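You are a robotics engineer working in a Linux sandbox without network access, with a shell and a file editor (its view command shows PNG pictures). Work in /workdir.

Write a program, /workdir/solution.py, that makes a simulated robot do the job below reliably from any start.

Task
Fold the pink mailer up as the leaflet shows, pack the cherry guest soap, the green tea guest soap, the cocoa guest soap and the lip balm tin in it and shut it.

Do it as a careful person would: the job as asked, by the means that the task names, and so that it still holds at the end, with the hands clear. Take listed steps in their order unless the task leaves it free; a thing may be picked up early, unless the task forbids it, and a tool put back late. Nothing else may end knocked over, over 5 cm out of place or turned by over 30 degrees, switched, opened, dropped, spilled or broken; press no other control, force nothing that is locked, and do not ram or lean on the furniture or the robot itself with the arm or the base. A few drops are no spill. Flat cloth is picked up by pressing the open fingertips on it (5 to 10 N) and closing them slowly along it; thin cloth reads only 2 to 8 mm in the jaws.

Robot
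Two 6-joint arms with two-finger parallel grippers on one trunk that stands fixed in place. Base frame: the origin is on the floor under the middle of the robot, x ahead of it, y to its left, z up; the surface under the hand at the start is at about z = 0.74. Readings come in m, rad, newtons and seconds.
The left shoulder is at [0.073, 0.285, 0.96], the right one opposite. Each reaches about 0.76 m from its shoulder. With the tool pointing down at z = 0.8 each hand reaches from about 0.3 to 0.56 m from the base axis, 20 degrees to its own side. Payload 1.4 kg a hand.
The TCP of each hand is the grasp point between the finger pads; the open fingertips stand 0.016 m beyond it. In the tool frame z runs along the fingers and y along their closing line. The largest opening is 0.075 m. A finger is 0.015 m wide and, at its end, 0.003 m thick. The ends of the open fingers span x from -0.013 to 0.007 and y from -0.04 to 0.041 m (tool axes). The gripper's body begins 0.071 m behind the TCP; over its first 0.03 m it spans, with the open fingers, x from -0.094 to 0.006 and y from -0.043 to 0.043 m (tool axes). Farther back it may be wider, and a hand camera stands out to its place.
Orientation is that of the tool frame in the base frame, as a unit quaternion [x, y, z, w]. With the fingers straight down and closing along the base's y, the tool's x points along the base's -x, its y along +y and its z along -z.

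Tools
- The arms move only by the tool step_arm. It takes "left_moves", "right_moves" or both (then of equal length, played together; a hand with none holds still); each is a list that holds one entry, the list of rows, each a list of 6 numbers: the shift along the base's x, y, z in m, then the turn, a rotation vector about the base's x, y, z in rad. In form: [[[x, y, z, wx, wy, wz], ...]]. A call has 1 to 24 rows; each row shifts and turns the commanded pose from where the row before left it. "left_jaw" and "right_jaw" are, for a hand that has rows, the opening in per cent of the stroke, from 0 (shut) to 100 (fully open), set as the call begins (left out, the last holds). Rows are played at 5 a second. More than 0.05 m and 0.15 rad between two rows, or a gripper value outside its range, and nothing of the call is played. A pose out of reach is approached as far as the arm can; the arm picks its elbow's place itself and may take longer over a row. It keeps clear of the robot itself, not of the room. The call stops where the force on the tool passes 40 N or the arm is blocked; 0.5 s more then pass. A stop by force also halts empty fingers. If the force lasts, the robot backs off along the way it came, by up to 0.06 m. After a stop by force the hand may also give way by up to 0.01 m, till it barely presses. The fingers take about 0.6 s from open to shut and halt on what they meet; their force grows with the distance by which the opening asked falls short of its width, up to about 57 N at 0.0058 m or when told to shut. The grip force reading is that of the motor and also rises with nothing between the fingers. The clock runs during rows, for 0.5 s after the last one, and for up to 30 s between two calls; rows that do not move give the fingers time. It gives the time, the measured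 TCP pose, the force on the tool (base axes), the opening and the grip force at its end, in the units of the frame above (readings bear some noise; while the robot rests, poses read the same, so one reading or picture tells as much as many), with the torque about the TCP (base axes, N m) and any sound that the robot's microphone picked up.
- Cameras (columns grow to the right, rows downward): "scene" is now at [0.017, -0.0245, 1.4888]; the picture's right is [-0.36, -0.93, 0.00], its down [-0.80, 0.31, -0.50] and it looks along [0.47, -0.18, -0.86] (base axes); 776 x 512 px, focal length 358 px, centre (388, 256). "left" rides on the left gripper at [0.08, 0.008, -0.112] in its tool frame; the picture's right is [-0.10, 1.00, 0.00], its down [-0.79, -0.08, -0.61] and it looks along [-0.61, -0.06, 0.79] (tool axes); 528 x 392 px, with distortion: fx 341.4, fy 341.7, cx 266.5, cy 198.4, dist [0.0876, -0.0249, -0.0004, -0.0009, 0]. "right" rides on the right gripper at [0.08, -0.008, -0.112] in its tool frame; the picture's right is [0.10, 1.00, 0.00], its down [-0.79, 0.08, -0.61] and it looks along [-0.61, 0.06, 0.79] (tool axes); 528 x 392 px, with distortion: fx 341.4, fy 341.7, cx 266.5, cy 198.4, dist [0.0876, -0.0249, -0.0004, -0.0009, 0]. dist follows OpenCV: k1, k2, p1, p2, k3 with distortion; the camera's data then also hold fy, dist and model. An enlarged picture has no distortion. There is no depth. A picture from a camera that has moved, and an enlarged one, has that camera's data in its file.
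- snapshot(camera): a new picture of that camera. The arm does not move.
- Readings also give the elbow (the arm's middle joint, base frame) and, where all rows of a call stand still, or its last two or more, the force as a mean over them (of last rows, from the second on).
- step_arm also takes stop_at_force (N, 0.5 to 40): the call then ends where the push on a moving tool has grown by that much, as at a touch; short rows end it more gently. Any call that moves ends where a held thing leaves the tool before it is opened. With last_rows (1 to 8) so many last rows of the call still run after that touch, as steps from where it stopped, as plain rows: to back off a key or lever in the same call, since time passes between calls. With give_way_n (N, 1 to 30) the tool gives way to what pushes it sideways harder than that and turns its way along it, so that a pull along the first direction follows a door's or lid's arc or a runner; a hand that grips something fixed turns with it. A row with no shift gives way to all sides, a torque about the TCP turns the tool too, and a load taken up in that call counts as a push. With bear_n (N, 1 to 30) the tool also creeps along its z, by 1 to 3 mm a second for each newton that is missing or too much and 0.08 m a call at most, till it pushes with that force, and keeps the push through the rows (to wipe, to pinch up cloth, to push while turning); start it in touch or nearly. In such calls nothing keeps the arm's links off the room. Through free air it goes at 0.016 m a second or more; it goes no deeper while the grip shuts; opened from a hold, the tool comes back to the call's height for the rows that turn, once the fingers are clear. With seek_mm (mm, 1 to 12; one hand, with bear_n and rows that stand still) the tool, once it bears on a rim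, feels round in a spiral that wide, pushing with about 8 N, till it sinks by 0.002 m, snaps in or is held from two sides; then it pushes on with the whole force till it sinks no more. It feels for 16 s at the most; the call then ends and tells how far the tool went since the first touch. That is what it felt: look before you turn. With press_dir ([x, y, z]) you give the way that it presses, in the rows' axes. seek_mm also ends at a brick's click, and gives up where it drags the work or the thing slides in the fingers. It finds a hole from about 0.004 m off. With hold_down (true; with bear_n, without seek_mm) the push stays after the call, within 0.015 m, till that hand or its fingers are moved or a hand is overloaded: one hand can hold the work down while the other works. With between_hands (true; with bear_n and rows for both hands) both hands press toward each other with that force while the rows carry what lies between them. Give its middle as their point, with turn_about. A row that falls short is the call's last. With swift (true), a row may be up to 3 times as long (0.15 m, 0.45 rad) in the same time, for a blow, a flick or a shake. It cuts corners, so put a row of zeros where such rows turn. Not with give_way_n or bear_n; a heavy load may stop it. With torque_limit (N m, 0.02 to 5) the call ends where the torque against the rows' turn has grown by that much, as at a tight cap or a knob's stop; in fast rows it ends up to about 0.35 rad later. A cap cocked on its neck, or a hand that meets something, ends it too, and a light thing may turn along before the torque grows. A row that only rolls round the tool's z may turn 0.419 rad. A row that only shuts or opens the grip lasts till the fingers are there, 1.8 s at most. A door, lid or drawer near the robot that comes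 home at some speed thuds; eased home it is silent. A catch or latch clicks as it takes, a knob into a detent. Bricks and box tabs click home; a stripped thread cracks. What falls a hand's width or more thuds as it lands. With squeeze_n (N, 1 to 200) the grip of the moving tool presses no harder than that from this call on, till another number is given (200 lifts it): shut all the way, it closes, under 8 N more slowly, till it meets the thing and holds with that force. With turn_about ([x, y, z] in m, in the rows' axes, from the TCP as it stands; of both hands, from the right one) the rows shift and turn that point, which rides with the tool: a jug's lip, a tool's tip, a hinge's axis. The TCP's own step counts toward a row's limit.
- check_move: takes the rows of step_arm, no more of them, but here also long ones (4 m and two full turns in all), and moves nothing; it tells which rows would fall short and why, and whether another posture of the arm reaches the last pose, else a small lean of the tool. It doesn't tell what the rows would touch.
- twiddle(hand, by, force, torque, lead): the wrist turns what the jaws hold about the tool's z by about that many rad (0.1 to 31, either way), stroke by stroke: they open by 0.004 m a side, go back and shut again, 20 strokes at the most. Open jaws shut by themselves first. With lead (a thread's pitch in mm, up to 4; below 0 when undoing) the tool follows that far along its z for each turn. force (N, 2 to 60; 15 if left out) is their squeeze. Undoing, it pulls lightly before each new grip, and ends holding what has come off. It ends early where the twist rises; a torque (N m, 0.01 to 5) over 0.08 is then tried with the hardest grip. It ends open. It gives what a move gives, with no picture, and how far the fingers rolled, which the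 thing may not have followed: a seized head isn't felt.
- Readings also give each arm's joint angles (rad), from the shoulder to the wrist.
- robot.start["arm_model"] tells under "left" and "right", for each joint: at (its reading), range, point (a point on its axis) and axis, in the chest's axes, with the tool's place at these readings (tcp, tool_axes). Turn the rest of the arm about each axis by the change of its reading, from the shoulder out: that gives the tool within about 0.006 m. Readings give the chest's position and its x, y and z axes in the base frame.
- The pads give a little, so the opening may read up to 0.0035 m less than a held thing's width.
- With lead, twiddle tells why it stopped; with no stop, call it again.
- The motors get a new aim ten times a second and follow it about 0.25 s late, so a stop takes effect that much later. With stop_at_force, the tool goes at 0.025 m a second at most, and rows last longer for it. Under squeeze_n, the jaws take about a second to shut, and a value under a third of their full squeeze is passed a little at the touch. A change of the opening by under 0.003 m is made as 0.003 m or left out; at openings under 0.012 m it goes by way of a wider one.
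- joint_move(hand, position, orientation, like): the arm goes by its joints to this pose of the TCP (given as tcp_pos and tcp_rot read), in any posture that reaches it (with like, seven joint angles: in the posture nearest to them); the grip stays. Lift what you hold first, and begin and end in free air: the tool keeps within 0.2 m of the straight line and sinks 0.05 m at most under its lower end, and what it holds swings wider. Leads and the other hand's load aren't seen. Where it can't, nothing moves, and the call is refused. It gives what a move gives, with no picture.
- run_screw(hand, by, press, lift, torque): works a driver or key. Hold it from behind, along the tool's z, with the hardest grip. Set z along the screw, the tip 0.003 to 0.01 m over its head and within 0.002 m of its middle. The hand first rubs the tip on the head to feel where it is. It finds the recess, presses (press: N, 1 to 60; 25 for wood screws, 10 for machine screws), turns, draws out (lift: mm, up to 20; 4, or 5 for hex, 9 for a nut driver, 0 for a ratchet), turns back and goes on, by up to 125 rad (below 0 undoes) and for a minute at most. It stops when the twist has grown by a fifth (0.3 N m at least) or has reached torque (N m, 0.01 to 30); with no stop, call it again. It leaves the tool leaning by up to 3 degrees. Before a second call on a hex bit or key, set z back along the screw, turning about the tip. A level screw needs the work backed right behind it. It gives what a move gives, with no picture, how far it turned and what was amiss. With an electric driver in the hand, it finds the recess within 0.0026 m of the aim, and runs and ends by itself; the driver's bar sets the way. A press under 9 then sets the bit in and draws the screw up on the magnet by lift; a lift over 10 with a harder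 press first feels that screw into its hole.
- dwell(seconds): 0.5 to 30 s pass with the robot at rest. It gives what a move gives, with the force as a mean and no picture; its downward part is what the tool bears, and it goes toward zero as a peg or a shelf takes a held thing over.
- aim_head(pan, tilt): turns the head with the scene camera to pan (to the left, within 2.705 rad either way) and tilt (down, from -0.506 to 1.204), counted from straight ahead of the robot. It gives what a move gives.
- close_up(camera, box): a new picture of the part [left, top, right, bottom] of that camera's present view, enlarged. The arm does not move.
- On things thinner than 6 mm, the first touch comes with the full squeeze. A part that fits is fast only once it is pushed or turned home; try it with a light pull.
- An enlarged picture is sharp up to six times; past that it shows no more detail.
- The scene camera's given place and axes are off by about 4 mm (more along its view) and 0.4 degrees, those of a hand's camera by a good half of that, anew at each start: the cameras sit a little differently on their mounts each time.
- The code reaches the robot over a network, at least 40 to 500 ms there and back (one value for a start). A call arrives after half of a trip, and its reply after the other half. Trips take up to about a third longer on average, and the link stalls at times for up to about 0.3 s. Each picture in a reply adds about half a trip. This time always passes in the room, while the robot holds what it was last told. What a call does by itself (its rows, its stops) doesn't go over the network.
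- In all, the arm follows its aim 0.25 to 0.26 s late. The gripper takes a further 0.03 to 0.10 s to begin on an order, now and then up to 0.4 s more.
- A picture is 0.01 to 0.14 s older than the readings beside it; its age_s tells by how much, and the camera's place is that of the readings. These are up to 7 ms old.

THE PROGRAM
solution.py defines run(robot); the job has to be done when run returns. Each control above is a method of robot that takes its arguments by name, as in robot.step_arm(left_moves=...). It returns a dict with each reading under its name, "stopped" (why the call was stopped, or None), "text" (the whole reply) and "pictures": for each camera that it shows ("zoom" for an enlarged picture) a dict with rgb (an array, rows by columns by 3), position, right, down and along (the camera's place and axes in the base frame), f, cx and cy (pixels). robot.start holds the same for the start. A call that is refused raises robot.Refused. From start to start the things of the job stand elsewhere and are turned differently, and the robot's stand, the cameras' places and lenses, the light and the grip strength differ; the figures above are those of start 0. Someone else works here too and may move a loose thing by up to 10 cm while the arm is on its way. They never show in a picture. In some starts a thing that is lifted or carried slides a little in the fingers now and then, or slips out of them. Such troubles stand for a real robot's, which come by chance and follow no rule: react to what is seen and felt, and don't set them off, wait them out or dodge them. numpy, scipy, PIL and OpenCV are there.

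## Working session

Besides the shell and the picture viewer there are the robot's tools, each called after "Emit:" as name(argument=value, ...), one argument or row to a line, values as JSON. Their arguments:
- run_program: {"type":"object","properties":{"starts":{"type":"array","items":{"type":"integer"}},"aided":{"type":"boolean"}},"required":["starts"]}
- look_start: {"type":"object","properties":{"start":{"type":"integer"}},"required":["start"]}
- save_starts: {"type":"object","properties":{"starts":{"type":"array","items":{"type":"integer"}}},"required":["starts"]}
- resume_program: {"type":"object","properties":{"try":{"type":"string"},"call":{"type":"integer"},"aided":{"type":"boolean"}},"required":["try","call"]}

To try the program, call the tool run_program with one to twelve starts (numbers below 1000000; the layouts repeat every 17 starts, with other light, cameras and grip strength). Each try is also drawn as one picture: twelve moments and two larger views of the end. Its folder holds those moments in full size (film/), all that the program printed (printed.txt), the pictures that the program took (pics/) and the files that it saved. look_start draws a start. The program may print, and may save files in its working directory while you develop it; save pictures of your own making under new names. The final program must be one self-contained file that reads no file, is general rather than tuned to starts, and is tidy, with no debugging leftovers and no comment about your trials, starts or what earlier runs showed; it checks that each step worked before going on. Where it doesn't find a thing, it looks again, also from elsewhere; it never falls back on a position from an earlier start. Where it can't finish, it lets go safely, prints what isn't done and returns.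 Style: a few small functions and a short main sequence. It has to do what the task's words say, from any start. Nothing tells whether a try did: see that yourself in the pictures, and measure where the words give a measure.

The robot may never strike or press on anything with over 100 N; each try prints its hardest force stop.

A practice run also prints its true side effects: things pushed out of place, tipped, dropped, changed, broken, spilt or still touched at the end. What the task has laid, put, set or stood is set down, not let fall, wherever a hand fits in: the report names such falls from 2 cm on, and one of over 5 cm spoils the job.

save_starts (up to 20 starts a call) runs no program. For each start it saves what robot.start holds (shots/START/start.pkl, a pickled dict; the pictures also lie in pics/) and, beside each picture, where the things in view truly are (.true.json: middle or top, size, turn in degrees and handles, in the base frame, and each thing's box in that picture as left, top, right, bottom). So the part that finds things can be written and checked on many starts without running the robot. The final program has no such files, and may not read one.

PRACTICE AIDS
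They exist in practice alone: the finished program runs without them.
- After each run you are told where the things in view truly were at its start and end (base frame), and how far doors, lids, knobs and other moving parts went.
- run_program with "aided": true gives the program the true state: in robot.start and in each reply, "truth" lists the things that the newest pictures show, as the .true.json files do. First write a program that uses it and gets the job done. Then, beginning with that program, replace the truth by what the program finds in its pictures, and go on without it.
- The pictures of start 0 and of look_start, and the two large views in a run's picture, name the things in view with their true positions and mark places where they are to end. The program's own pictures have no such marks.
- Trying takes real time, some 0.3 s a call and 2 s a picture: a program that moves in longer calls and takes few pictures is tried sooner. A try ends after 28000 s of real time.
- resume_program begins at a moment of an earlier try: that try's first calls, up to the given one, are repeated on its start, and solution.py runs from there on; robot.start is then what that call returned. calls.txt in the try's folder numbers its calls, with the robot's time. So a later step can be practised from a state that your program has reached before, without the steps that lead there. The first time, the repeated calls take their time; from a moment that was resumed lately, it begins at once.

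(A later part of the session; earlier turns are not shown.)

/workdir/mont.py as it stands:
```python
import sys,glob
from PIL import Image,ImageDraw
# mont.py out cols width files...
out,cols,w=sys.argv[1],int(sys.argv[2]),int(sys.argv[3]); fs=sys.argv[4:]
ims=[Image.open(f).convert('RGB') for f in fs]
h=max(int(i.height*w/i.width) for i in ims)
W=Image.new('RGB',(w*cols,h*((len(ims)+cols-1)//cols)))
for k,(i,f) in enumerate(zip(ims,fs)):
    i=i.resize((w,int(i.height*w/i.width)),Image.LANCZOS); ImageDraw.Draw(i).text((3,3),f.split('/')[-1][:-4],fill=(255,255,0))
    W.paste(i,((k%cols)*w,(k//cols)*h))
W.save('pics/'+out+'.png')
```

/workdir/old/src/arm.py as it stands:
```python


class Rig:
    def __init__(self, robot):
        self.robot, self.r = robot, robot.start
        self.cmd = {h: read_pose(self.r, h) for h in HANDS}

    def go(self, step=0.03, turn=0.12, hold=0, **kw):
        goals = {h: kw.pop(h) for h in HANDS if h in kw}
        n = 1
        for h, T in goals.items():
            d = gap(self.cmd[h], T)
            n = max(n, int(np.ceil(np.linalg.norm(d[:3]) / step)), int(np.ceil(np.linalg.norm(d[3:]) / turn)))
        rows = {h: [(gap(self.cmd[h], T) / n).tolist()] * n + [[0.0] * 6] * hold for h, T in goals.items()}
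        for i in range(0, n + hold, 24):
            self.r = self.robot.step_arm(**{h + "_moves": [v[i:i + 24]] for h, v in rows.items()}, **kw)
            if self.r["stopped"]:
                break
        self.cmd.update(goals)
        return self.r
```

View /workdir/runs/171_start263/film.png

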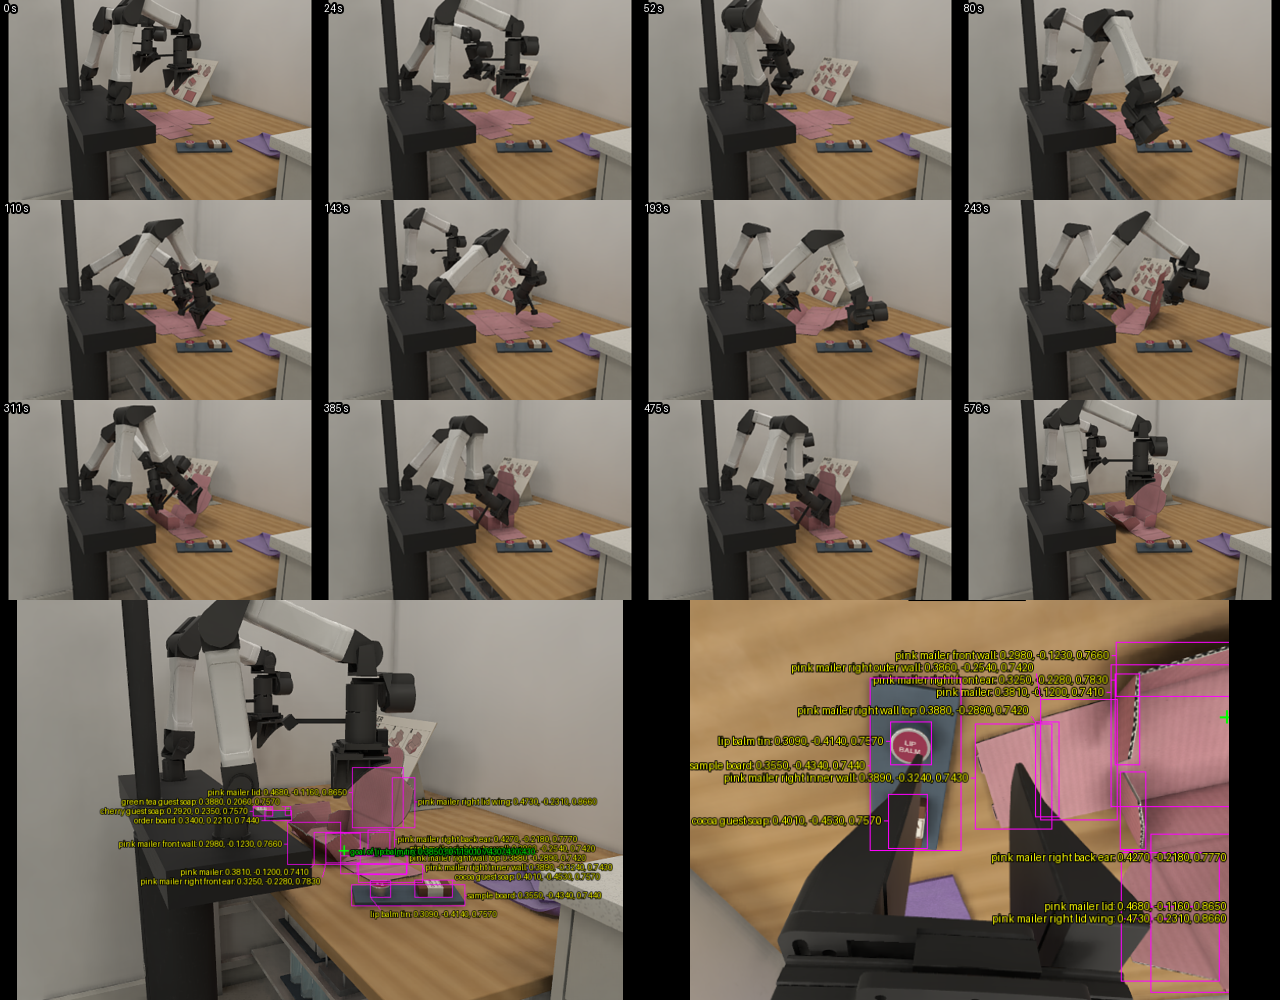

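```bash
cd /workdir && P=runs/171_start263/pics; F=""; for n in 239 240 244 245 252 253 258 259 262 263 273 274 282 283 286 287 290 291 302 303; do F="$F $P/${n}_zoom.png"; done; python3 mont.py m 5 390 $F; grep -n "^def flap_keys" -B25 -A40 solution.py; sed -n 1535,1566p solution.py;  sed -n 1858,1897p solution.py
```

```text
1317-    pin_floor(mate)
1318-    hand.expect(back=max(first, 34))
1319-    track(rig, [look(rig, hand), overview(rig)], {"back": 10, "front": 10})
1320-    _, *keys, returning, clear = behind_lid(hand, 10, stages, onward=True)
1321-    hand.do(keys[0], keep=0.6, step=20)
1322-    hand.do(*keys[1:4], step=20, rest=5)
1323-    hand.do(*map(backed, keys[2:0:-1]))
1324-    regain_front_wall(mate)
1325-    for k in keys[2:]:
1326-        mate.bearing = mate.command(carry(mate, -11 * Z, front=k.state["front"]))
1327-        hand.do(k, step=20, rest=30 * (k is keys[-1]))
1328-    hand.do(returning, clear)
1329-    hand.expect(back=70, lid=0, front=50)
1330-    inspect(hand, back=30)
1331-    note_grip(mate, "front")
1332-    require(hand.angle("back") > 55, "the back wall does not stay up")
1333-
1334-
1335-FRONT_GRIPS = grid([-100], [30, 45], [-45, -35, -25, -15], [1, -1])
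1336-FRONT_GRIPS = pinch(FRONT_GRIPS[:, :2], *FRONT_GRIPS[:, 2:].T)
1337-# A hard push swells and fades within one call, as an arm that ends a call far behind its command counts as blocked.
1338-PULSE = np.minimum(1, np.minimum(np.arange(1, 25) / 6, np.arange(23, -1, -1) / 4))
1339-PROP = key((-35, 100, 65), tilt(0, 54), ZERO, PALM, jaw=50)
1340-
1341-
1342:def flap_keys():
1343-    """The shut fingers slide in under the side flap, stand its outer wall up, and climb to its inner wall."""
1344-    return [key((u, v, z), tilt(0, pitch, lean), [0, -push, 0]) for u, v, z, pitch, lean, push in (
1345-        (-15, 252, 42, 8, 52, 0), (-15, 195, 32, 8, 52, 0), (-15, 168, 32, 10, 52, 1), (-12, 146, 41, 12, 55, 1.5),
1346-        (-5, 128, 54, 20, 57, 1.5), (5, 106, 53, 28, 48, 2), (12, 110, 100, 42, 12, 1))]
1347-
1348-
1349-def straddle(u, v, z, jaw, pitch=50, lean=0, force=ZERO):
1350-    """Fingers on either side of the side wall, the inner fingertip at u, v, z."""
1351-    return key((u, v, z), tilt(0, pitch, lean), force, [0, -jaw / 2, 0], jaw=jaw)
1352-
1353-
1354-def roll_keys():
1355-    return [straddle(u, v, z, 75, 48, 0, [0, -inward, -down]) for u, v, z, inward, down in (
1356-        (20, 92, 103, 3, 1), (22, 74, 90, 2, 3), (26, 64, 80, 1, 4), (33, 59, 65, -0.3, 3), (40, 60, 52, -1, 2))]
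1357-
1358-
1359-def close_keys(again=False):
1360-    """The inner finger leads the inner wall down. On a second go it first leans over that wall, and the outer one props."""
1361-    direct = [(65, 38, 66, 0), (68, 31, 56, 0), (72, 26, 44, 0), (78, 23, 33, 0)]
1362-    leaning = [(42, 92, 75, 36), (50, 88, 62, 36), (57, 68, 54, 26), (60, 52, 50, 20), (64, 40, 46, 20), (69, 31, 41, 17),
1363-               (74, 26, 35, 12), (79, 23, 29, 6)]
1364-    return [straddle(42, v, z, jaw, 50, lean) for v, z, jaw, lean in (leaning if again else direct) + [(95, 22, 8, 0)]]
1365-
1366-
1367-def prop_jobs(hand):
1368-    return [(hand, PROP), (hand, key((75, 144, 26), tilt(0, 0, 50))), (hand.mate, carry(hand.mate)),
1369-            (hand.mate, key((120, 110, 100), tilt(0, 5, 45)))]
1370-
1371-
1372-def side_jobs(hand):
1373-    keys = [*flap_keys()[:2], *flap_keys()[3::2], roll_keys()[0], roll_keys()[3], close_keys()[-1]]
1374-    return [(hand, k) for k in keys] + [(hand.mate, k) for k in (carry(hand.mate), tipped(hand.mate))]
1375-
1376-
1377-def fold_ear(hand, name, end):
1378-    """Pushes an ear round and beyond, so that it stays square. A back wall that is not held gives way meanwhile."""
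1379-    first, back = hand.angle(name), hand.angle("back")
1380-    give = end > 0 and hand.mate.held == "front"
1381-    push_round(hand, name, [(angle, end * (64 + height), 99.8 + out, push, off, back + give * more)
1382-                            for angle, height, out, push, off, more in (
def clamp_side(hand):
    hand.go(jaw=0, rest=2, squeeze_n=200)
    require(7 < hand.opening < 11, f"the {hand.name} hand does not hold its wall")
    keep_hold(hand)


def take_side(hand):
    k = straddle(42, 82, 24, 34)
    arrive(hand, backed(k, up=75))
    hand.do(k, keep=0.5, step=15)
    clamp_side(hand)


def fold_side(hand):
    """Folds one side while the other hand holds the box; then this hand holds it."""
    hold_box(hand.mate, side_jobs)
    hand.rig.heard = ""
    again = hand.angle("top") >= 25
    if again:
        regain_flap(hand)
    else:
        fold_ears(hand)
        raise_flap(hand)
        roll_over(hand)
    require(close_wall(hand, again) or close_wall(hand, True), f"the {hand.name} inner wall jams")
    lock(hand)
    clamp_side(hand)
    let_go(hand.mate)


# The goods: their place on the box's floor, and their colour and its spread as red, blue and light of a view.
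TIN = "lip balm tin"
        if hand.angle("outer") < 78:
            hand.locked = False
            hand.expect(top=55, inner=57)
    require(hand.locked and hand.mate.locked, "a side wall has come open")


def fold_box(rig):
    hands = list(rig.hands.values())
    if not any(hand.locked or hand.held == "base" for hand in hands):
        stand_walls(rig)
    for hand in sorted(hands, key=lambda hand: bool(hand.held)):
        if not hand.locked:
            if not hand.mate.held:
                take_side(hand.mate)
            if hand.held:
                let_go(hand)
            fold_side(hand)
    for hand in hands:
        if hand.held:
            set_box(hand)


def clear_hands(rig, keep_hold):
    """Brings the hands to rest; but one that holds the box well may go on holding it."""
    for hand in sorted(rig.hands.values(), key=lambda hand: bool(hand.held)):
        try:
            if hand.fetched:
                put_back(hand)
            holding = hand.held and 0.8 < hand.opening < 12
            if holding:
                press_down(hand, step=15)
            if not (keep_hold and holding):
                if not hand.idle:
                    let_go(hand)
                hand.park()
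        except Trouble as trouble:
            print(f"The {hand.name} hand is not clear: {trouble}.")


def take_stock(rig):
```

View /workdir/pics/m.png

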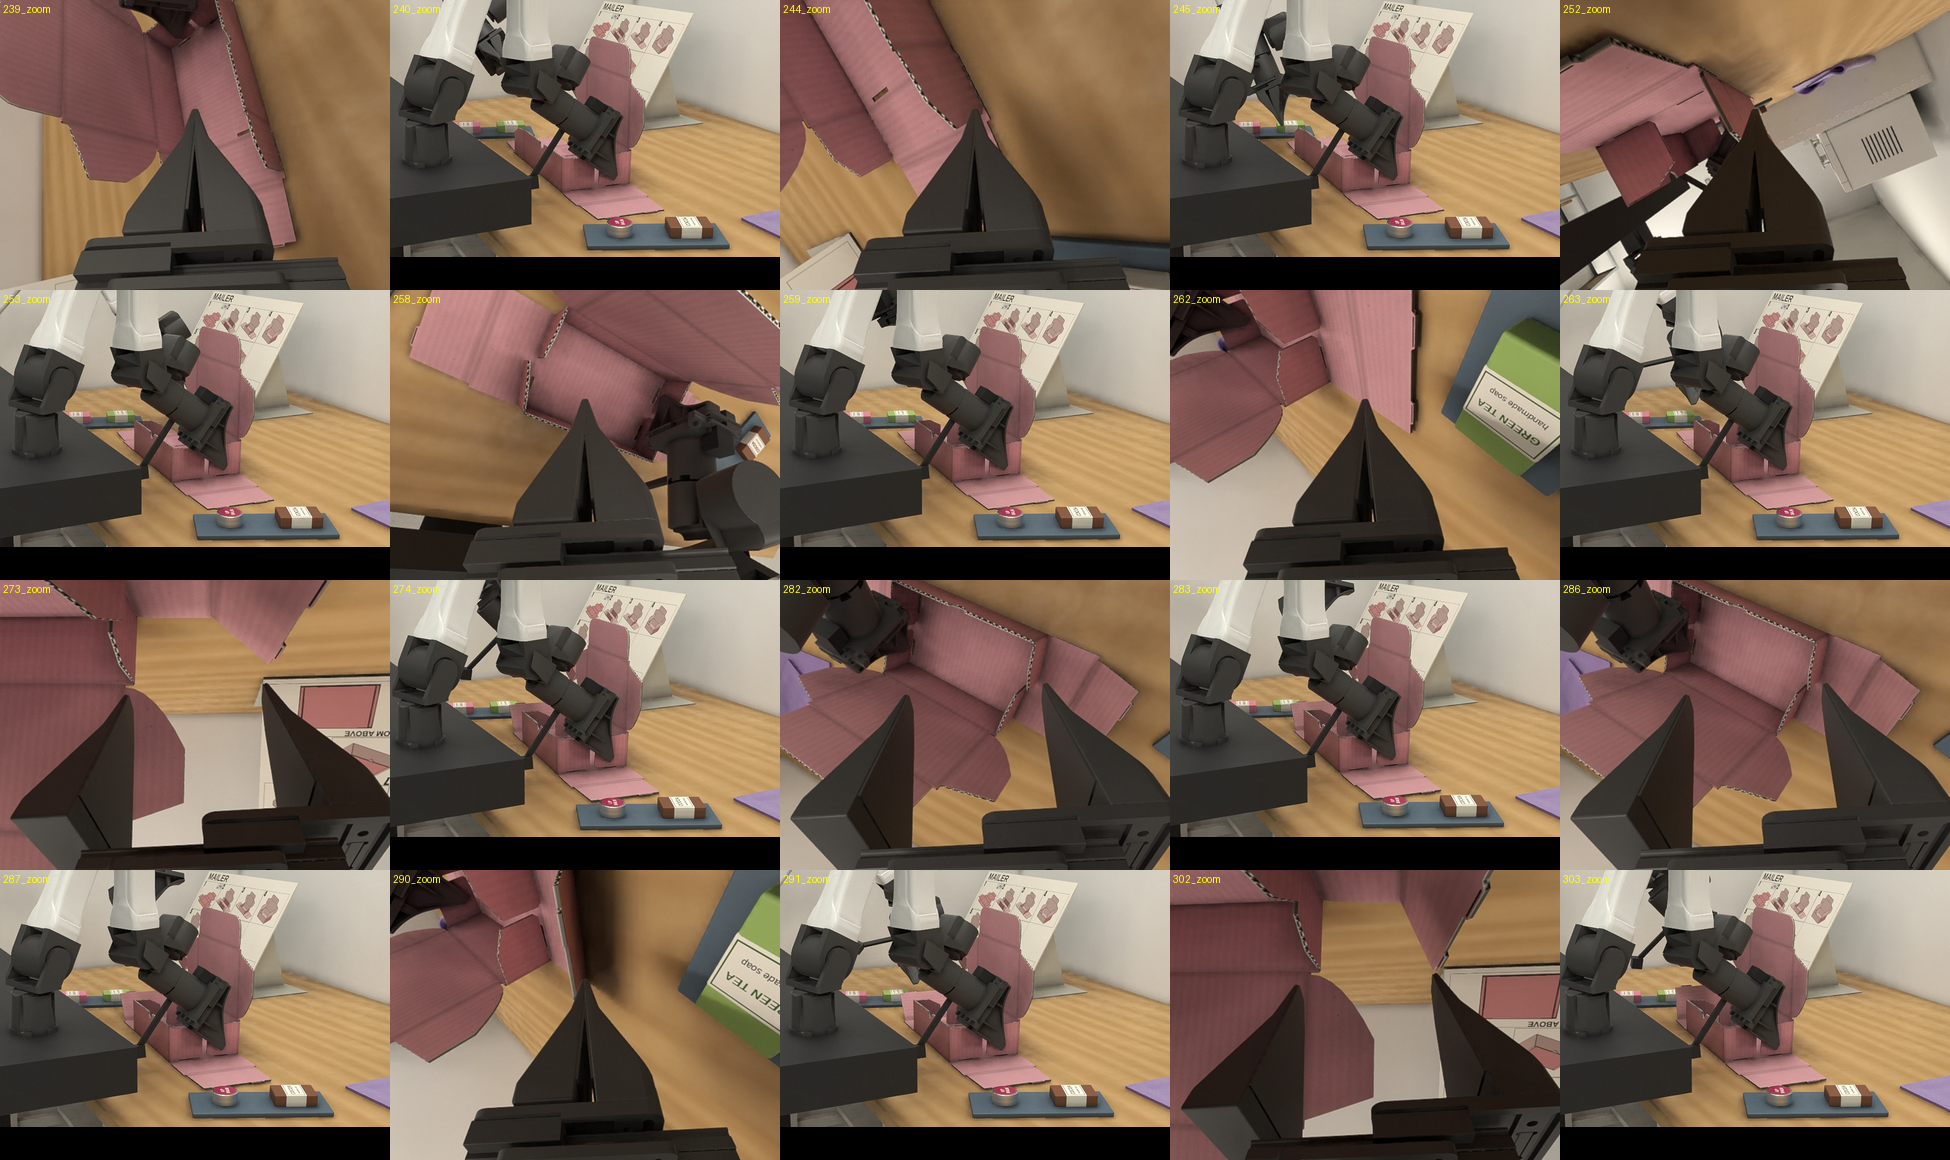

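```bash
cd /workdir && cat devmode.sh; sed -n 80,200p dev.py; cat exp.py | head -40; grep -n "^def tipped" -A14 solution.py; grep -n "^def press_down" -A10 solution.py; grep -n "^def carry" -A16 solution.py; grep -n "^def key" -A14 solution.py;  grep -n "^def tilt" -A8 solution.py; grep -n "    def do" -A42 solution.py
```

```text
printf "exec(open('/workdir/dev.py').read())\ndef run(robot): session(robot,whole)\n" > solution.py
    P(f'{D.n} track {"" if ok else "FAIL"}',*res,'moved',iv(xyy(rig.M)-before),'err',err,bad,changes())
    pickle.dump((before,rig.M,rig.angles,dict(D.seen),D.mt,D.gauge,loose,[(v.picture,v.C,v.balls) for v in views]),open(f'track{D.n:03d}.pkl','wb'))
    return ok
_choose=Hand.choose
def ways(h,k):
    R=k.T[:3,:3]; return f"{np.degrees(np.arccos(-R[2,2])):.0f}>{azimuth(R[:,2]):.0f}"
def choose(s,keys,cost=0,**kw):
    r=_choose(s,keys,cost,**kw); m=np.min([s.room(s.posture(k.T),k.jaw,k.state,**kw) for k in r[0]],0)
    P(f'   choose {s.name[0]} {caller()} {r[2]:.1f}',ways(s,r[0][0]),iv(m)); return r
Hand.choose=choose
_sweep=sweep
def sweep(h,stages,*a,**kw):
    ks=_sweep(h,stages,*a,**kw); P('   sweep',h.name[0],*[ways(h,k) for k in ks],iv(np.min([h.room(h.posture(k.T),k.jaw,k.state,**kw) for k in ks],0))); return ks
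_best=best_way
def best_way(rig,jobs,*a,**kw):
    way,c=_best(rig,jobs,*a,**kw); M=way[-1] if len(way) else rig.M
    P('   place',jobs[0][0].name[0],iv(xyy(rig.M)),'->',iv(xyy(M)),f'{c:.1f}',*[iv(np.min([h.room(h.posture(k.T,M),k.jaw,mates=()) for g,k in jobs if g is h],0)[:4]) for h in dict(jobs)],"rim",iv(rig.ground.gap(apply(np.array([rig.M,*way]),MAILER.edges(panels(np.eye(4),rig.angles))[0])).min(1))); return way,c
def snapshot(rig):
    return copy.deepcopy(({k:v for k,v in vars(rig).items() if k not in ('robot','reply','hands','ground')},vars(rig.ground),{n:{k:v for k,v in vars(h).items() if k not in ('rig','radii')} for n,h in rig.hands.items()},D.gauge))
def restore(rig,st):
    st[0].setdefault('goods',{})
    vars(rig).update(st[0]); vars(rig.ground).update(st[1]); D.gauge=st[3]
    for n,h in rig.hands.items(): vars(h).update(st[2][n]); h.read(rig.reply); h.aim=h.aim
def mark(rig,name):
    D.states[D.n]=snapshot(rig); pickle.dump(D.states,open('states.pkl','wb')); P(f'=== {D.n} {name} t={rig.reply["clock"]:.0f} real={time.time()-D.t0:.0f}')
def marked(name):
    f=globals()[name]
    def g(a,*b,**kw):
        rig=a if isinstance(a,Rig) else a.rig; mark(rig,name+('' if a is rig else ' '+a.name)); return f(a,*b,**kw)
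    globals()[name]=g
_survey=survey
def survey(rig):
    log=D.log; D.log=open('survey.txt','a')
    try: views=_survey(rig); pickle.dump((rig.M,D.items,[(v.picture,v.C,v.balls) for v in views]),open("survey.pkl","wb"))
    finally: D.log=log
    D.gauge=xyy(rig.M)-D.mt[:3] if D.mt else D.gauge; P('gauge',D.gauge)
    return views
for _n in 'survey lay_out take_front_wall break_back_crease raise_back_wall raise_front_wall hold_box fold_ear prop_walls raise_flap roll_over lock set_box take_stock pack fold_wing fold_tuck shut_lid'.split():
    if _n in globals(): marked(_n)
_run=run
def print(*a,file=None,flush=False):
    import builtins
    if file is None and D.log is not sys.stdout:
        e=sys.exc_info()[1]; P('RETRY',*a,' '.join(f.name for f in traceback.extract_tb(e.__traceback__) if '/src/' in f.filename) if e else '')
        if e: mark(D.rig,'TROUBLE'); shot(D.rig,['scene'])
        D.troubles=getattr(D,'troubles',0)+1
        if D.troubles>getattr(D,'most',3): raise RuntimeError('too many troubles')
    builtins.print(*a,file=file,flush=flush)
def whole(rig,first=0):
    steps=[find_things,fold_box,pack_goods,close_box][first:]
    while steps and attempt(rig,steps[0]): steps.pop(0)
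    clear_hands(rig,False); P('LEFT',[s.__name__ for s in steps],{k:round(v) for k,v in D.seen.items()})
def session(robot,steps,resume=None):
    D.log=open('log.txt','w'); spy=Spy(robot)
    if resume:
        f=f'/workdir/runs/{resume[0]}/start.pkl'
        spy.start={**robot.start,'pictures':pickle.load(open(f if os.path.exists(f) else f'/workdir/shots/{resume[0].split("start")[1]}/start.pkl','rb'))['pictures']}
    pickle.dump(spy.start,open('start.pkl','wb')); rig=D.rig=Rig(spy)
    if resume: D.n=resume[1]; restore(rig,pickle.load(open(f'/workdir/runs/{resume[0]}/states.pkl','rb'))[resume[1]])
    try:
        steps(rig); mark(rig,'END')
    except Exception as e:
        P('FAILED',repr(e),'' if isinstance(e,Trouble) else traceback.format_exc()[-900:],' '.join(f.name for f in traceback.extract_tb(e.__traceback__) if '/src/' in f.filename)); mark(rig,'FAILED')
import pickle
def run(robot):
    g=Rig(robot); tr={t['name']:t for t in robot.start['truth']}
    m=tr['pink mailer']; M=pose([*m['centre'][:2],.74],rot(Z,m['yaw']+90))
    rng=np.random.default_rng(1); out=[]
    park={h:pose([.27,.42*SIDE[h],.97],DOWN) for h in HANDS}
    g.go(**park)
    for h in HANDS:
        n=0
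        while n<18:
            R=rot(Z,rng.uniform(-100,100))@rot(Y,rng.uniform(-35,45))@rot(X,rng.uniform(-45,45))@DOWN
            p=apply(M,[rng.uniform(-.15,.2),rng.uniform(-.22,.22),rng.uniform(.06,.2)])
            T=pose(p,R); c=apply(T,[.08,0,-.112]); a=R@[-.61,0,.79]
            if a[2]>-.5: continue
            hit=apply(inv(M),c+a*(.74-c[2])/a[2])
            if abs(hit[0]-.04)>.14 or abs(hit[1])>.14: continue
            ok=True
            for s in np.linspace(0,1,12):
                Ti=shifted(g.cmd[h],gap(g.cmd[h],T)*s); ci=apply(Ti,[.08,0,-.112])
                if margin(h,Ti)<.05 or (ci[0]<.18 and ci[2]<.97) or Ti[0,3]<.22: ok=False
            if not ok: continue
            n+=1
            g.go(**{h:T,h+'_jaw':[0,100,0,50][n%4]},hold=1)
            r=robot.snapshot(camera=h)
            out.append(dict(h=h,cmd=T,r={k:v for k,v in g.r.items() if k not in('truth','text')},pic=r['pictures'][h]))
            print(h,np.round(gap(T,read_pose(g.r,h))*1e3,1),g.r['stopped'])
        up=g.cmd[h].copy(); up[2,3]=max(up[2,3],.9); g.go(**{h:up})
        g.go(**{h:park[h]})
    pickle.dump((M,out),open('cal.pkl','wb'))
1141:def tipped(hand, **state):
1142-    """The key in which the hand has the box tipped toward its own side."""
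1143-    if hand.held == "base":
1144-        return carry(hand, -5 * Z, -200 * X, 0.6 * PALM, roll=-13)
1145-    return carry(hand, 0.5 * Z, -50 * X, roll=-18, lift=45, **state)
1146-
1147-
1148-def hold_box(hand, jobs, **loose):
1149-    """Has the hand slide the box that it holds to the best place for the other hand's jobs, and press it down there."""
1150-    shift(hand, best_way(hand.rig, jobs(hand.mate))[0])
1151-    press_down(hand)
1152-    inspect(hand.mate, **loose)
1153-    if hand.locked:
1154-        hand.grip = hand.place()
1155-    elif hand.held == "base":
1129:def press_down(hand, **options):
1130-    hand.bear(carry(hand, -16 * Z, point=0.6 * PALM) if hand.held == "base" else carry(hand, -12 * Z), **options)
1131-
1132-
1133-def shift(hand, way):
1134-    """Slides the mailer by the wall that the hand holds, and makes up for how far the hand trails."""
1135-    if len(way):
1136-        hand.go(*[hand.command(carry(hand, -2 * Z), M) for M in way], step=15)
1137-        hand.rig.M = way[-1]
1138-        hand.do(carry(hand), keep=1, step=15)
1139-
1040:def carry(hand, force=ZERO, torque=ZERO, point=ZERO, **state):
1041-    """The key in which the hand has its panel when the creases stand so."""
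1042-    return Key(hand.panel(hand.held, **state) @ hand.grip, np.asarray(force, float), point, np.asarray(torque, float), 3, state)
1043-
1044-
1045-def note_grip(hand, name, **state):
1046-    """Checks that the fingers are shut on the card, and notes where they have it."""
1047-    require(0.8 < hand.opening < 4.5, f"the {hand.name} hand does not hold the {name} panel")
1048-    T = inv(hand.panel(name, **state)) @ hand.place()
1049-    hand.held, hand.grip = name, pinch(T[:2, 3], azimuth(T[:3, 2]), np.sign(T[2, 1]))
1050-    return hand.grip
1051-
1052-
1053-def take(hand, name, grips, states=({},), cost=0):
1054-    """Takes a standing panel by its faces, with that one of the grips that leaves most room in all the states."""
1055-    keys = [Key(hand.panel(name, **state) @ grips, ZERO, ZERO, ZERO, 3, state) for state in states]
1056-    keys = hand.choose([backed(keys[0], 48)._replace(jaw=45), *keys], cost, skip=[name, PANELS[name][0]])[0]
561:def key(p, R, force=ZERO, point=ZERO, torque=ZERO, jaw=0, **state):
562-    """The key that puts a point of the hand at p."""
563-    return Key(pose(p - R @ np.asarray(point, float), R), np.asarray(force, float), point, torque, jaw, state)
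564-
565-
566-def backed(k, back=0, up=0):
567-    return k._replace(T=pose(up * Z) @ k.T @ pose(-back * Z), force=ZERO, torque=ZERO)
568-
569-
570-def tool(yaw, lean=0, toward=0):
571-    """Fingers down, turned by yaw, then leaned to point toward that azimuth."""
572-    return rot(rot(Z, toward) @ -Y, lean) @ rot(Z, yaw) @ DOWN
573-
574-
575-def tilt(yaw, pitch, lean=0):
575:def tilt(yaw, pitch, lean=0):
576-    """Fingers down, turned by yaw, pitched to point toward the lid, then leaned to point away from the hand's own side."""
577-    return rot(X, -lean) @ rot(Y, -pitch) @ tool(yaw)
578-
579-
580-ANY_WAY = np.array([tool(yaw, lean, toward) for lean in range(0, 91, 10) for toward in range(0, 360 if lean else 1, 20)
581-                    for yaw in range(0, 360, 15)])
582-AMPLE, LEAST = np.array([14, 25, 16, 10, 22.0]), np.array([6, 15, 28, 18, 12.0])
583-WEIGHTS = np.array([4, 4, 3, 2, 2, 1])
692:    def do(self, *keys, keep=0, **options):
693-        """Goes through the keys, keeping so much of how far it now trails; the other hand, if it bears down, leans against it."""
694-        mate, along = self.mate, {}
695-        if mate.bearing is not None:
696-            along[mate] = [mate.leaning(mate.bearing, (self.rig.M @ self.mirror)[:3, :2] @ keys[-1].force[:2] * -0.45)]
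697-        keys = [keys[0], *(b._replace(T=T) for a, b in zip(keys, keys[1:])
698-                           for T in between(a.T, b.T, int(norm(gap(a.T, b.T)[3:]) / 0.3) + 1))]
699-        self.go(*[self.command(k) + keep * (self.aim - self.q) for k in keys], along=along, **options)
700-
701-    def bear(self, k, **options):
702-        """Holds the mailer down with this key from now on."""
703-        self.go(self.command(k), **options)
704-        self.bearing = self.aim
705-
706-    def route(self, goal, opening):
707-        """A clear way through joint space, by growing a tree from either end and then cutting corners."""
708-        start, random, k = self.aim, self.rig.random, 0
709-        ends = self.room(np.array([start, goal]), opening, {}, touching=False)
710-
711-        def clear(a, b):
712-            q, need = np.linspace(a, b, int(norm((b - a) * WEIGHTS) / 0.1) + 2), LEAST * (1 if k < 400 else 0.5)
713-            for end, at in zip(ends, (start, goal)):
714-                need = np.minimum(need, end - 2 + 12 * norm((q - at) * WEIGHTS)[:, None])
715-            return (self.room(q, opening, {}, touching=False) >= need).all()
716-
717-        trees, way = [[[start]], [[goal]]], [start, goal] if clear(start, goal) else None
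718-        for k in range(1000):
719-            if way:
720-                break
721-            mine, theirs = trees[k % 2], trees[1 - k % 2]
722-            to = np.clip(start + random.random() * (goal - start) + random.normal(0, 0.2 + k % 400 / 600, 6), LOW, HIGH)
723-            branch = min(mine, key=lambda b: norm((b[-1] - to) * WEIGHTS))
724-            to = branch[-1] + (to - branch[-1]) * min(1, random.uniform(0.3, 1.5) / norm((to - branch[-1]) * WEIGHTS))
725-            if clear(branch[-1], to):
726-                mine.append(branch + [to])
727-                near = min(theirs, key=lambda b: norm((b[-1] - to) * WEIGHTS))
728-                if clear(to, near[-1]):
729-                    way = (mine[-1] + near[::-1])[::1 - 2 * (k % 2)]
730-        require(way, f"the {self.name} hand finds no clear way")
731-        short = [0]
732-        while short[-1] < len(way) - 1:
733-            i = short[-1]
734-            short.append(next(j for j in range(len(way) - 1, i, -1) if j == i + 1 or clear(way[i], way[j])))
```

```bash
cd /workdir && for R in runs/168_start*; do echo $R; grep "raise_flap" $R/log.txt | head -11 | cut -c1-190; done | head -75; grep -c "flap does not come up" runs/1[5-7]*/printed.txt | grep -v ":0"
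```

```text
runs/168_start206
=== 232 raise_flap left t=399 real=777
236 fold_side/raise_flap r[42 103 18]P[1 -1 -3]w2.0/59 ro=12 rfe=89 M[333 -22 3 12]
237 fold_side/raise_flap l[-17 199 30]P[2 -7 -4] 
238 raise_flap/press_down r[40 100 15]P[-5 2 -4]w2.0/59 lo=17 lt=8 li=7 ro=1 M[333 -19 3 1]
239 fold_side/raise_flap l[-18 171 31]P[1 -7 -4] lo=22 lt=19 li=13
240 fold_side/raise_flap l[-16 148 38]P[0 -5 -2] lo=42 lt=8 li=5
241 fold_side/raise_flap l[-14 132 46]P[2 -6 -1] lo=60
242 fold_side/raise_flap l[-2 108 47]P[2 -5 -3] lo=88
243 fold_side/raise_flap l[8 110 93]P[-5 3 9] lo=84
244 fold_side/raise_flap l[10 147 99]P[2 -0 -1] lt=10 li=6
=== 276 raise_flap right t=485 real=978
runs/168_start213
=== 224 raise_flap left t=392 real=799
229 fold_side/raise_flap r[38 103 17]P[0 -2 -3]w2.2/57 ro=11 M[396 -139 -9 11]
230 fold_side/raise_flap l[-11 200 38]P[1 -3 -2] lo=2
231 raise_flap/press_down r[36 98 15]P[-2 1 -6]w2.0/56 lo=19 lt=8 li=8 rfe=92 ro=1 M[397 -138 -9 1]
232 fold_side/raise_flap l[-12 172 32]P[0 -4 -2] lo=26 lt=12 li=11 M[395 -138 -8 0]
233 fold_side/raise_flap l[-12 149 37]P[0 -3 -0] lo=40 lt=8 li=7
234 fold_side/raise_flap l[-10 132 43]P[1 -3 0] lo=56 lt=1 li=1
235 fold_side/raise_flap l[-2 108 45]P[2 -4 -1] lo=86
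236 fold_side/raise_flap l[9 110 92]P[-3 1 5] lt=4 li=4
237 fold_side/raise_flap l[11 148 94]P[-2 1 2] lo=88 lt=6 li=6
=== 267 raise_flap right t=479 real=1011
runs/168_start215
=== 191 raise_flap left t=332 real=720
195 fold_side/raise_flap r[38 101 15]P[-0 -1 -3]w2.1/59 ro=12 M[424 -37 6 12]
196 fold_side/raise_flap l[-9 199 37]P[1 -5 -3] lo=2
197 raise_flap/press_down r[36 97 13]P[-4 1 -4]w2.1/59 ro=1 li=7 lt=8 lo=19 M[423 -34 7 1]
198 fold_side/raise_flap l[-9 171 36]P[1 -6 -4] li=12 lt=16 lo=25
199 fold_side/raise_flap l[-12 148 41]P[1 -4 -1] li=4 lt=7 lo=44 M[423 -36 7 0]
200 fold_side/raise_flap l[-9 133 44]P[2 -4 -0] lt=5 lo=58
201 fold_side/raise_flap l[0 106 47]P[1 -2 -0] lfe=90 lo=90
202 fold_side/raise_flap l[9 108 94]P[-2 1 4] lt=8 lo=86
203 fold_side/raise_flap l[11 145 97]P[2 -0 -2] li=5 lo=88
=== 236 raise_flap right t=420 real=932
runs/168_start216
=== 225 raise_flap left t=343 real=700
229 fold_side/raise_flap r[47 102 15]P[3 -2 -6]w1.9/57 ro=12 rbe=89 rfe=90 M[370 -1 7 12]
230 fold_side/raise_flap l[-13 198 31]P[0 -3 -2] 
231 raise_flap/press_down r[45 98 12]P[-5 2 -3]w1.9/57 lo=18 lt=8 ro=2 li=7 M[370 2 6 2]
232 fold_side/raise_flap l[-11 170 33]P[1 -5 -3] lo=29 lt=11 li=10 M[370 2 7 0]
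233 fold_side/raise_flap l[-10 148 39]P[1 -5 -1] lo=43 lt=6 li=6
234 fold_side/raise_flap l[-7 130 49]P[2 -4 -0] lo=66 lt=-2 li=-2
235 fold_side/raise_flap l[1 109 47]P[2 -5 -2] lo=90
236 fold_side/raise_flap l[9 111 95]P[-5 3 8] lo=88 lt=4 li=3
237 fold_side/raise_flap l[10 149 96]P[-0 0 1] lt=6 li=5
=== 267 raise_flap right t=421 real=883
runs/168_start218
=== 205 raise_flap left t=366 real=770
209 fold_side/raise_flap r[43 103 14]P[1 -2 -4]w1.9/59 ro=11 rbe=90 M[415 -93 -5 11]
210 fold_side/raise_flap l[-10 200 35]P[0 -3 -2] 
211 raise_flap/press_down r[42 102 12]P[-2 1 -6]w1.9/59 ro=1 lo=18 lt=8 li=7 M[415 -91 -5 1]
212 fold_side/raise_flap l[-9 173 32]P[1 -4 -3] rfe=92 lo=20 lt=20 li=13
213 fold_side/raise_flap l[-11 151 35]P[1 -4 -1] lfe=84 lo=37 lt=12 li=6
214 fold_side/raise_flap l[-8 132 43]P[1 -4 -0] lfe=86 lo=56 lt=6 li=2
215 fold_side/raise_flap l[-1 108 45]P[2 -4 -1] lfe=89 lo=86
216 fold_side/raise_flap l[10 109 92]P[-4 1 5] lo=84 lt=10 li=5
217 fold_side/raise_flap l[13 147 96]P[-0 0 0] lo=86
=== 246 raise_flap right t=450 real=975
runs/168_start219
=== 204 raise_flap right t=353 real=775
208 fold_side/raise_flap l[40 103 16]P[4 -3 -7]w2.2/51 lo=11 lfe=89 M[447 -30 -3 11]
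209 fold_side/raise_flap r[-16 200 26]P[1 -2 -1] ro=2
210 raise_flap/press_down l[38 100 14]P[-2 1 -7]w2.2/51 lo=1 ro=18 rt=8 ri=7 M[447 -32 -3 1]
211 fold_side/raise_flap r[-14 171 29]P[1 -3 -1] ro=28 rt=11 ri=10
212 fold_side/raise_flap r[-13 149 35]P[1 -3 -0] ro=40 rt=8 ri=7
213 fold_side/raise_flap r[-7 131 47]P[1 -3 0] ro=64 rt=0 ri=0
214 fold_side/raise_flap r[3 108 48]P[2 -4 -2] rfe=90 ro=90
215 fold_side/raise_flap r[9 109 94]P[-3 1 5] ro=88 rt=4 ri=4
216 fold_side/raise_flap r[13 147 97]P[-1 0 1] rt=6 ri=5
=== 246 raise_flap left t=436 real=970
runs/168_start221
=== 208 raise_flap left t=337 real=702
212 fold_side/raise_flap r[39 105 17]P[-1 -1 -2]w2.1/57 ro=12 M[388 -178 -5 12]
runs/171_start263/printed.txt:4
```

```bash
cd /workdir && printf "exec(open('/workdir/dev.py').read())\nD.film=['scene','left']; D.when=lambda who:'raise_flap' in who; D.most=0\ndef run(robot): session(robot,whole)\n" > solution.py && cat solution.py; sed -n 225,262p runs/171_start263/calls.txt | tr '\n' ';'
```

```text
exec(open('/workdir/dev.py').read())
D.film=['scene','left']; D.when=lambda who:'raise_flap' in who; D.most=0
def run(robot): session(robot,whole)
225 406.7 s close_up;226 408.4 s step_arm;227 410.0 s step_arm;228 411.5 s step_arm;229 413.0 s step_arm;230 414.2 s step_arm;231 415.5 s step_arm;232 416.9 s step_arm;233 419.1 s step_arm;234 420.3 s step_arm;235 420.6 s close_up;236 421.0 s close_up;237 422.7 s step_arm;238 423.9 s step_arm;239 425.3 s step_arm;240 427.5 s step_arm;241 428.5 s step_arm;242 430.8 s step_arm;243 431.0 s close_up;244 431.5 s close_up;245 437.4 s step_arm;246 438.6 s step_arm;247 438.9 s close_up;248 439.4 s close_up;249 440.7 s step_arm;250 443.3 s step_arm;251 443.6 s close_up;252 444.0 s close_up;253 445.7 s step_arm;254 447.3 s step_arm;255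 448.7 s step_arm;256 450.4 s step_arm;257 451.6 s step_arm;258 452.8 s step_arm;259 454.2 s step_arm;260 456.4 s step_arm;261 457.6 s step_arm;262 457.9 s close_up;
```

Emit:
run_program(
  starts=[263],
  aided=true,
)

```text
start 263: the program ran to its end; ended at 890 s after 506 calls; force stops 0; side effects: none; picture: runs/172_start263/film.png
truly, at the start (base frame, m): pink mailer middle [0.317, -0.068, 0.741], turned -85.0 degrees; cherry guest soap middle [0.292, 0.235, 0.757], turned -107.0 degrees; pink mailer inside top [0.321, -0.067, 0.743], turned -85.0 degrees; green tea guest soap middle [0.388, 0.206, 0.757], turned -107.0 degrees; cocoa guest soap middle [0.401, -0.453, 0.757], turned 67.0 degrees; lip balm tin middle [0.309, -0.414, 0.757], turned 67.0 degrees; pink mailer right wall top middle [0.331, -0.237, 0.741], turned to 0.0 degrees (shut 90.0, open 0.0); pink mailer right inner wall middle [0.334, -0.271, 0.741], turned to 0.0 degrees (shut 90.0, open 0.0); pink mailer right outer wall middle [0.329, -0.202, 0.741], turned to 0.0 degrees (shut 90.0, open 0.0); pink mailer right front ear middle [0.234, -0.204, 0.741], turned to -0.0 degrees (shut 90.0, open 0.0); pink mailer right back ear middle [0.422, -0.188, 0.741], turned to 0.0 degrees (shut 90.0, open 0.0); pink mailer left outer wall middle [0.306, 0.067, 0.741], turned to 0.0 degrees (shut 90.0, open 0.0); pink mailer left front ear middle [0.212, 0.052, 0.741], turned to -0.0 degrees (shut 90.0, open 0.0); pink mailer left wall top middle [0.303, 0.102, 0.741], turned to 0.0 degrees (shut 90.0, open 0.0); pink mailer left inner wall middle [0.3, 0.136, 0.741], turned to 0.0 degrees (shut 90.0, open 0.0); pink mailer front wall middle [0.222, -0.076, 0.741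], turned to 0.0 degrees (shut 90.0, open 0.0)
truly, at the end (base frame, m): pink mailer middle [0.393, -0.058, 0.741], turned -106.0 degrees; cherry guest soap middle [0.433, -0.011, 0.752], turned 160.0 degrees; pink mailer inside top [0.397, -0.059, 0.743], turned -106.0 degrees; green tea guest soap middle [0.376, -0.04, 0.752], turned 162.0 degrees; sample board middle [0.355, -0.434, 0.744], turned 67.0 degrees; order board middle [0.34, 0.221, 0.744], turned -107.0 degrees; pink mailer right wall top middle [0.366, -0.154, 0.805], turned to 90.1 degrees (shut 90.0, open 0.0); pink mailer right outer wall middle [0.365, -0.157, 0.773], turned to 89.6 degrees (shut 90.0, open 0.0); pink mailer right front ear middle [0.332, -0.144, 0.772], turned to 89.6 degrees (shut 90.0, open 0.0); pink mailer right inner wall middle [0.367, -0.151, 0.773], turned to 89.2 degrees (shut 90.0, open 0.0); pink mailer right lid wing middle [0.368, -0.147, 0.779], turned to 89.1 degrees (shut 90.0, open 0.0); pink mailer right back ear middle [0.399, -0.164, 0.771], turned to 89.6 degrees (shut 90.0, open 0.0); pink mailer left front ear middle [0.386, 0.048, 0.772], turned to 89.6 degrees (shut 90.0, open 0.0); pink mailer left wall top middle [0.421, 0.039, 0.804], turned to 90.9 degrees (shut 90.0, open 0.0); pink mailer left outer wall middle [0.422, 0.042, 0.773], turned to 89.6 degrees (shut 90.0, open 0.0); pink mailer left inner wall middle [0.42, 0.035, 0.773], turned to 88.4 degrees (shut 90.0, open 0.0)
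truly, parts that move: pink mailer right wall top turns from 90 (shut) to 0 (open) degrees: 0 at the start, 0 to 98.5 on the way, 90.1 at the end; pink mailer right inner wall turns from 90 (shut) to 0 (open) degrees: 0 at the start, -0.1 to 107 on the way, 89.2 at the end; pink mailer right outer wall turns from 90 (shut) to 0 (open) degrees: 0 at the start, 0 to 90.4 on the way, 89.6 at the end; pink mailer right front ear turns from 90 (shut) to 0 (open) degrees: -0 at the start, -0 to 158.8 on the way, 89.6 at the end; pink mailer right back ear turns from 90 (shut) to 0 (open) degrees: 0 at the start, -4.1 to 156.9 on the way, 89.6 at the end; pink mailer left outer wall turns from 90 (shut) to 0 (open) degrees: 0 at the start, 0 to 90.4 on the way, 89.6 at the end; pink mailer left front ear turns from 90 (shut) to 0 (open) degrees: -0 at the start, -0 to 156 on the way, 89.6 at the end; pink mailer left wall top turns from 90 (shut) to 0 (open) degrees: 0 at the start, 0 to 98.3 on the way, 90.9 at the end
```

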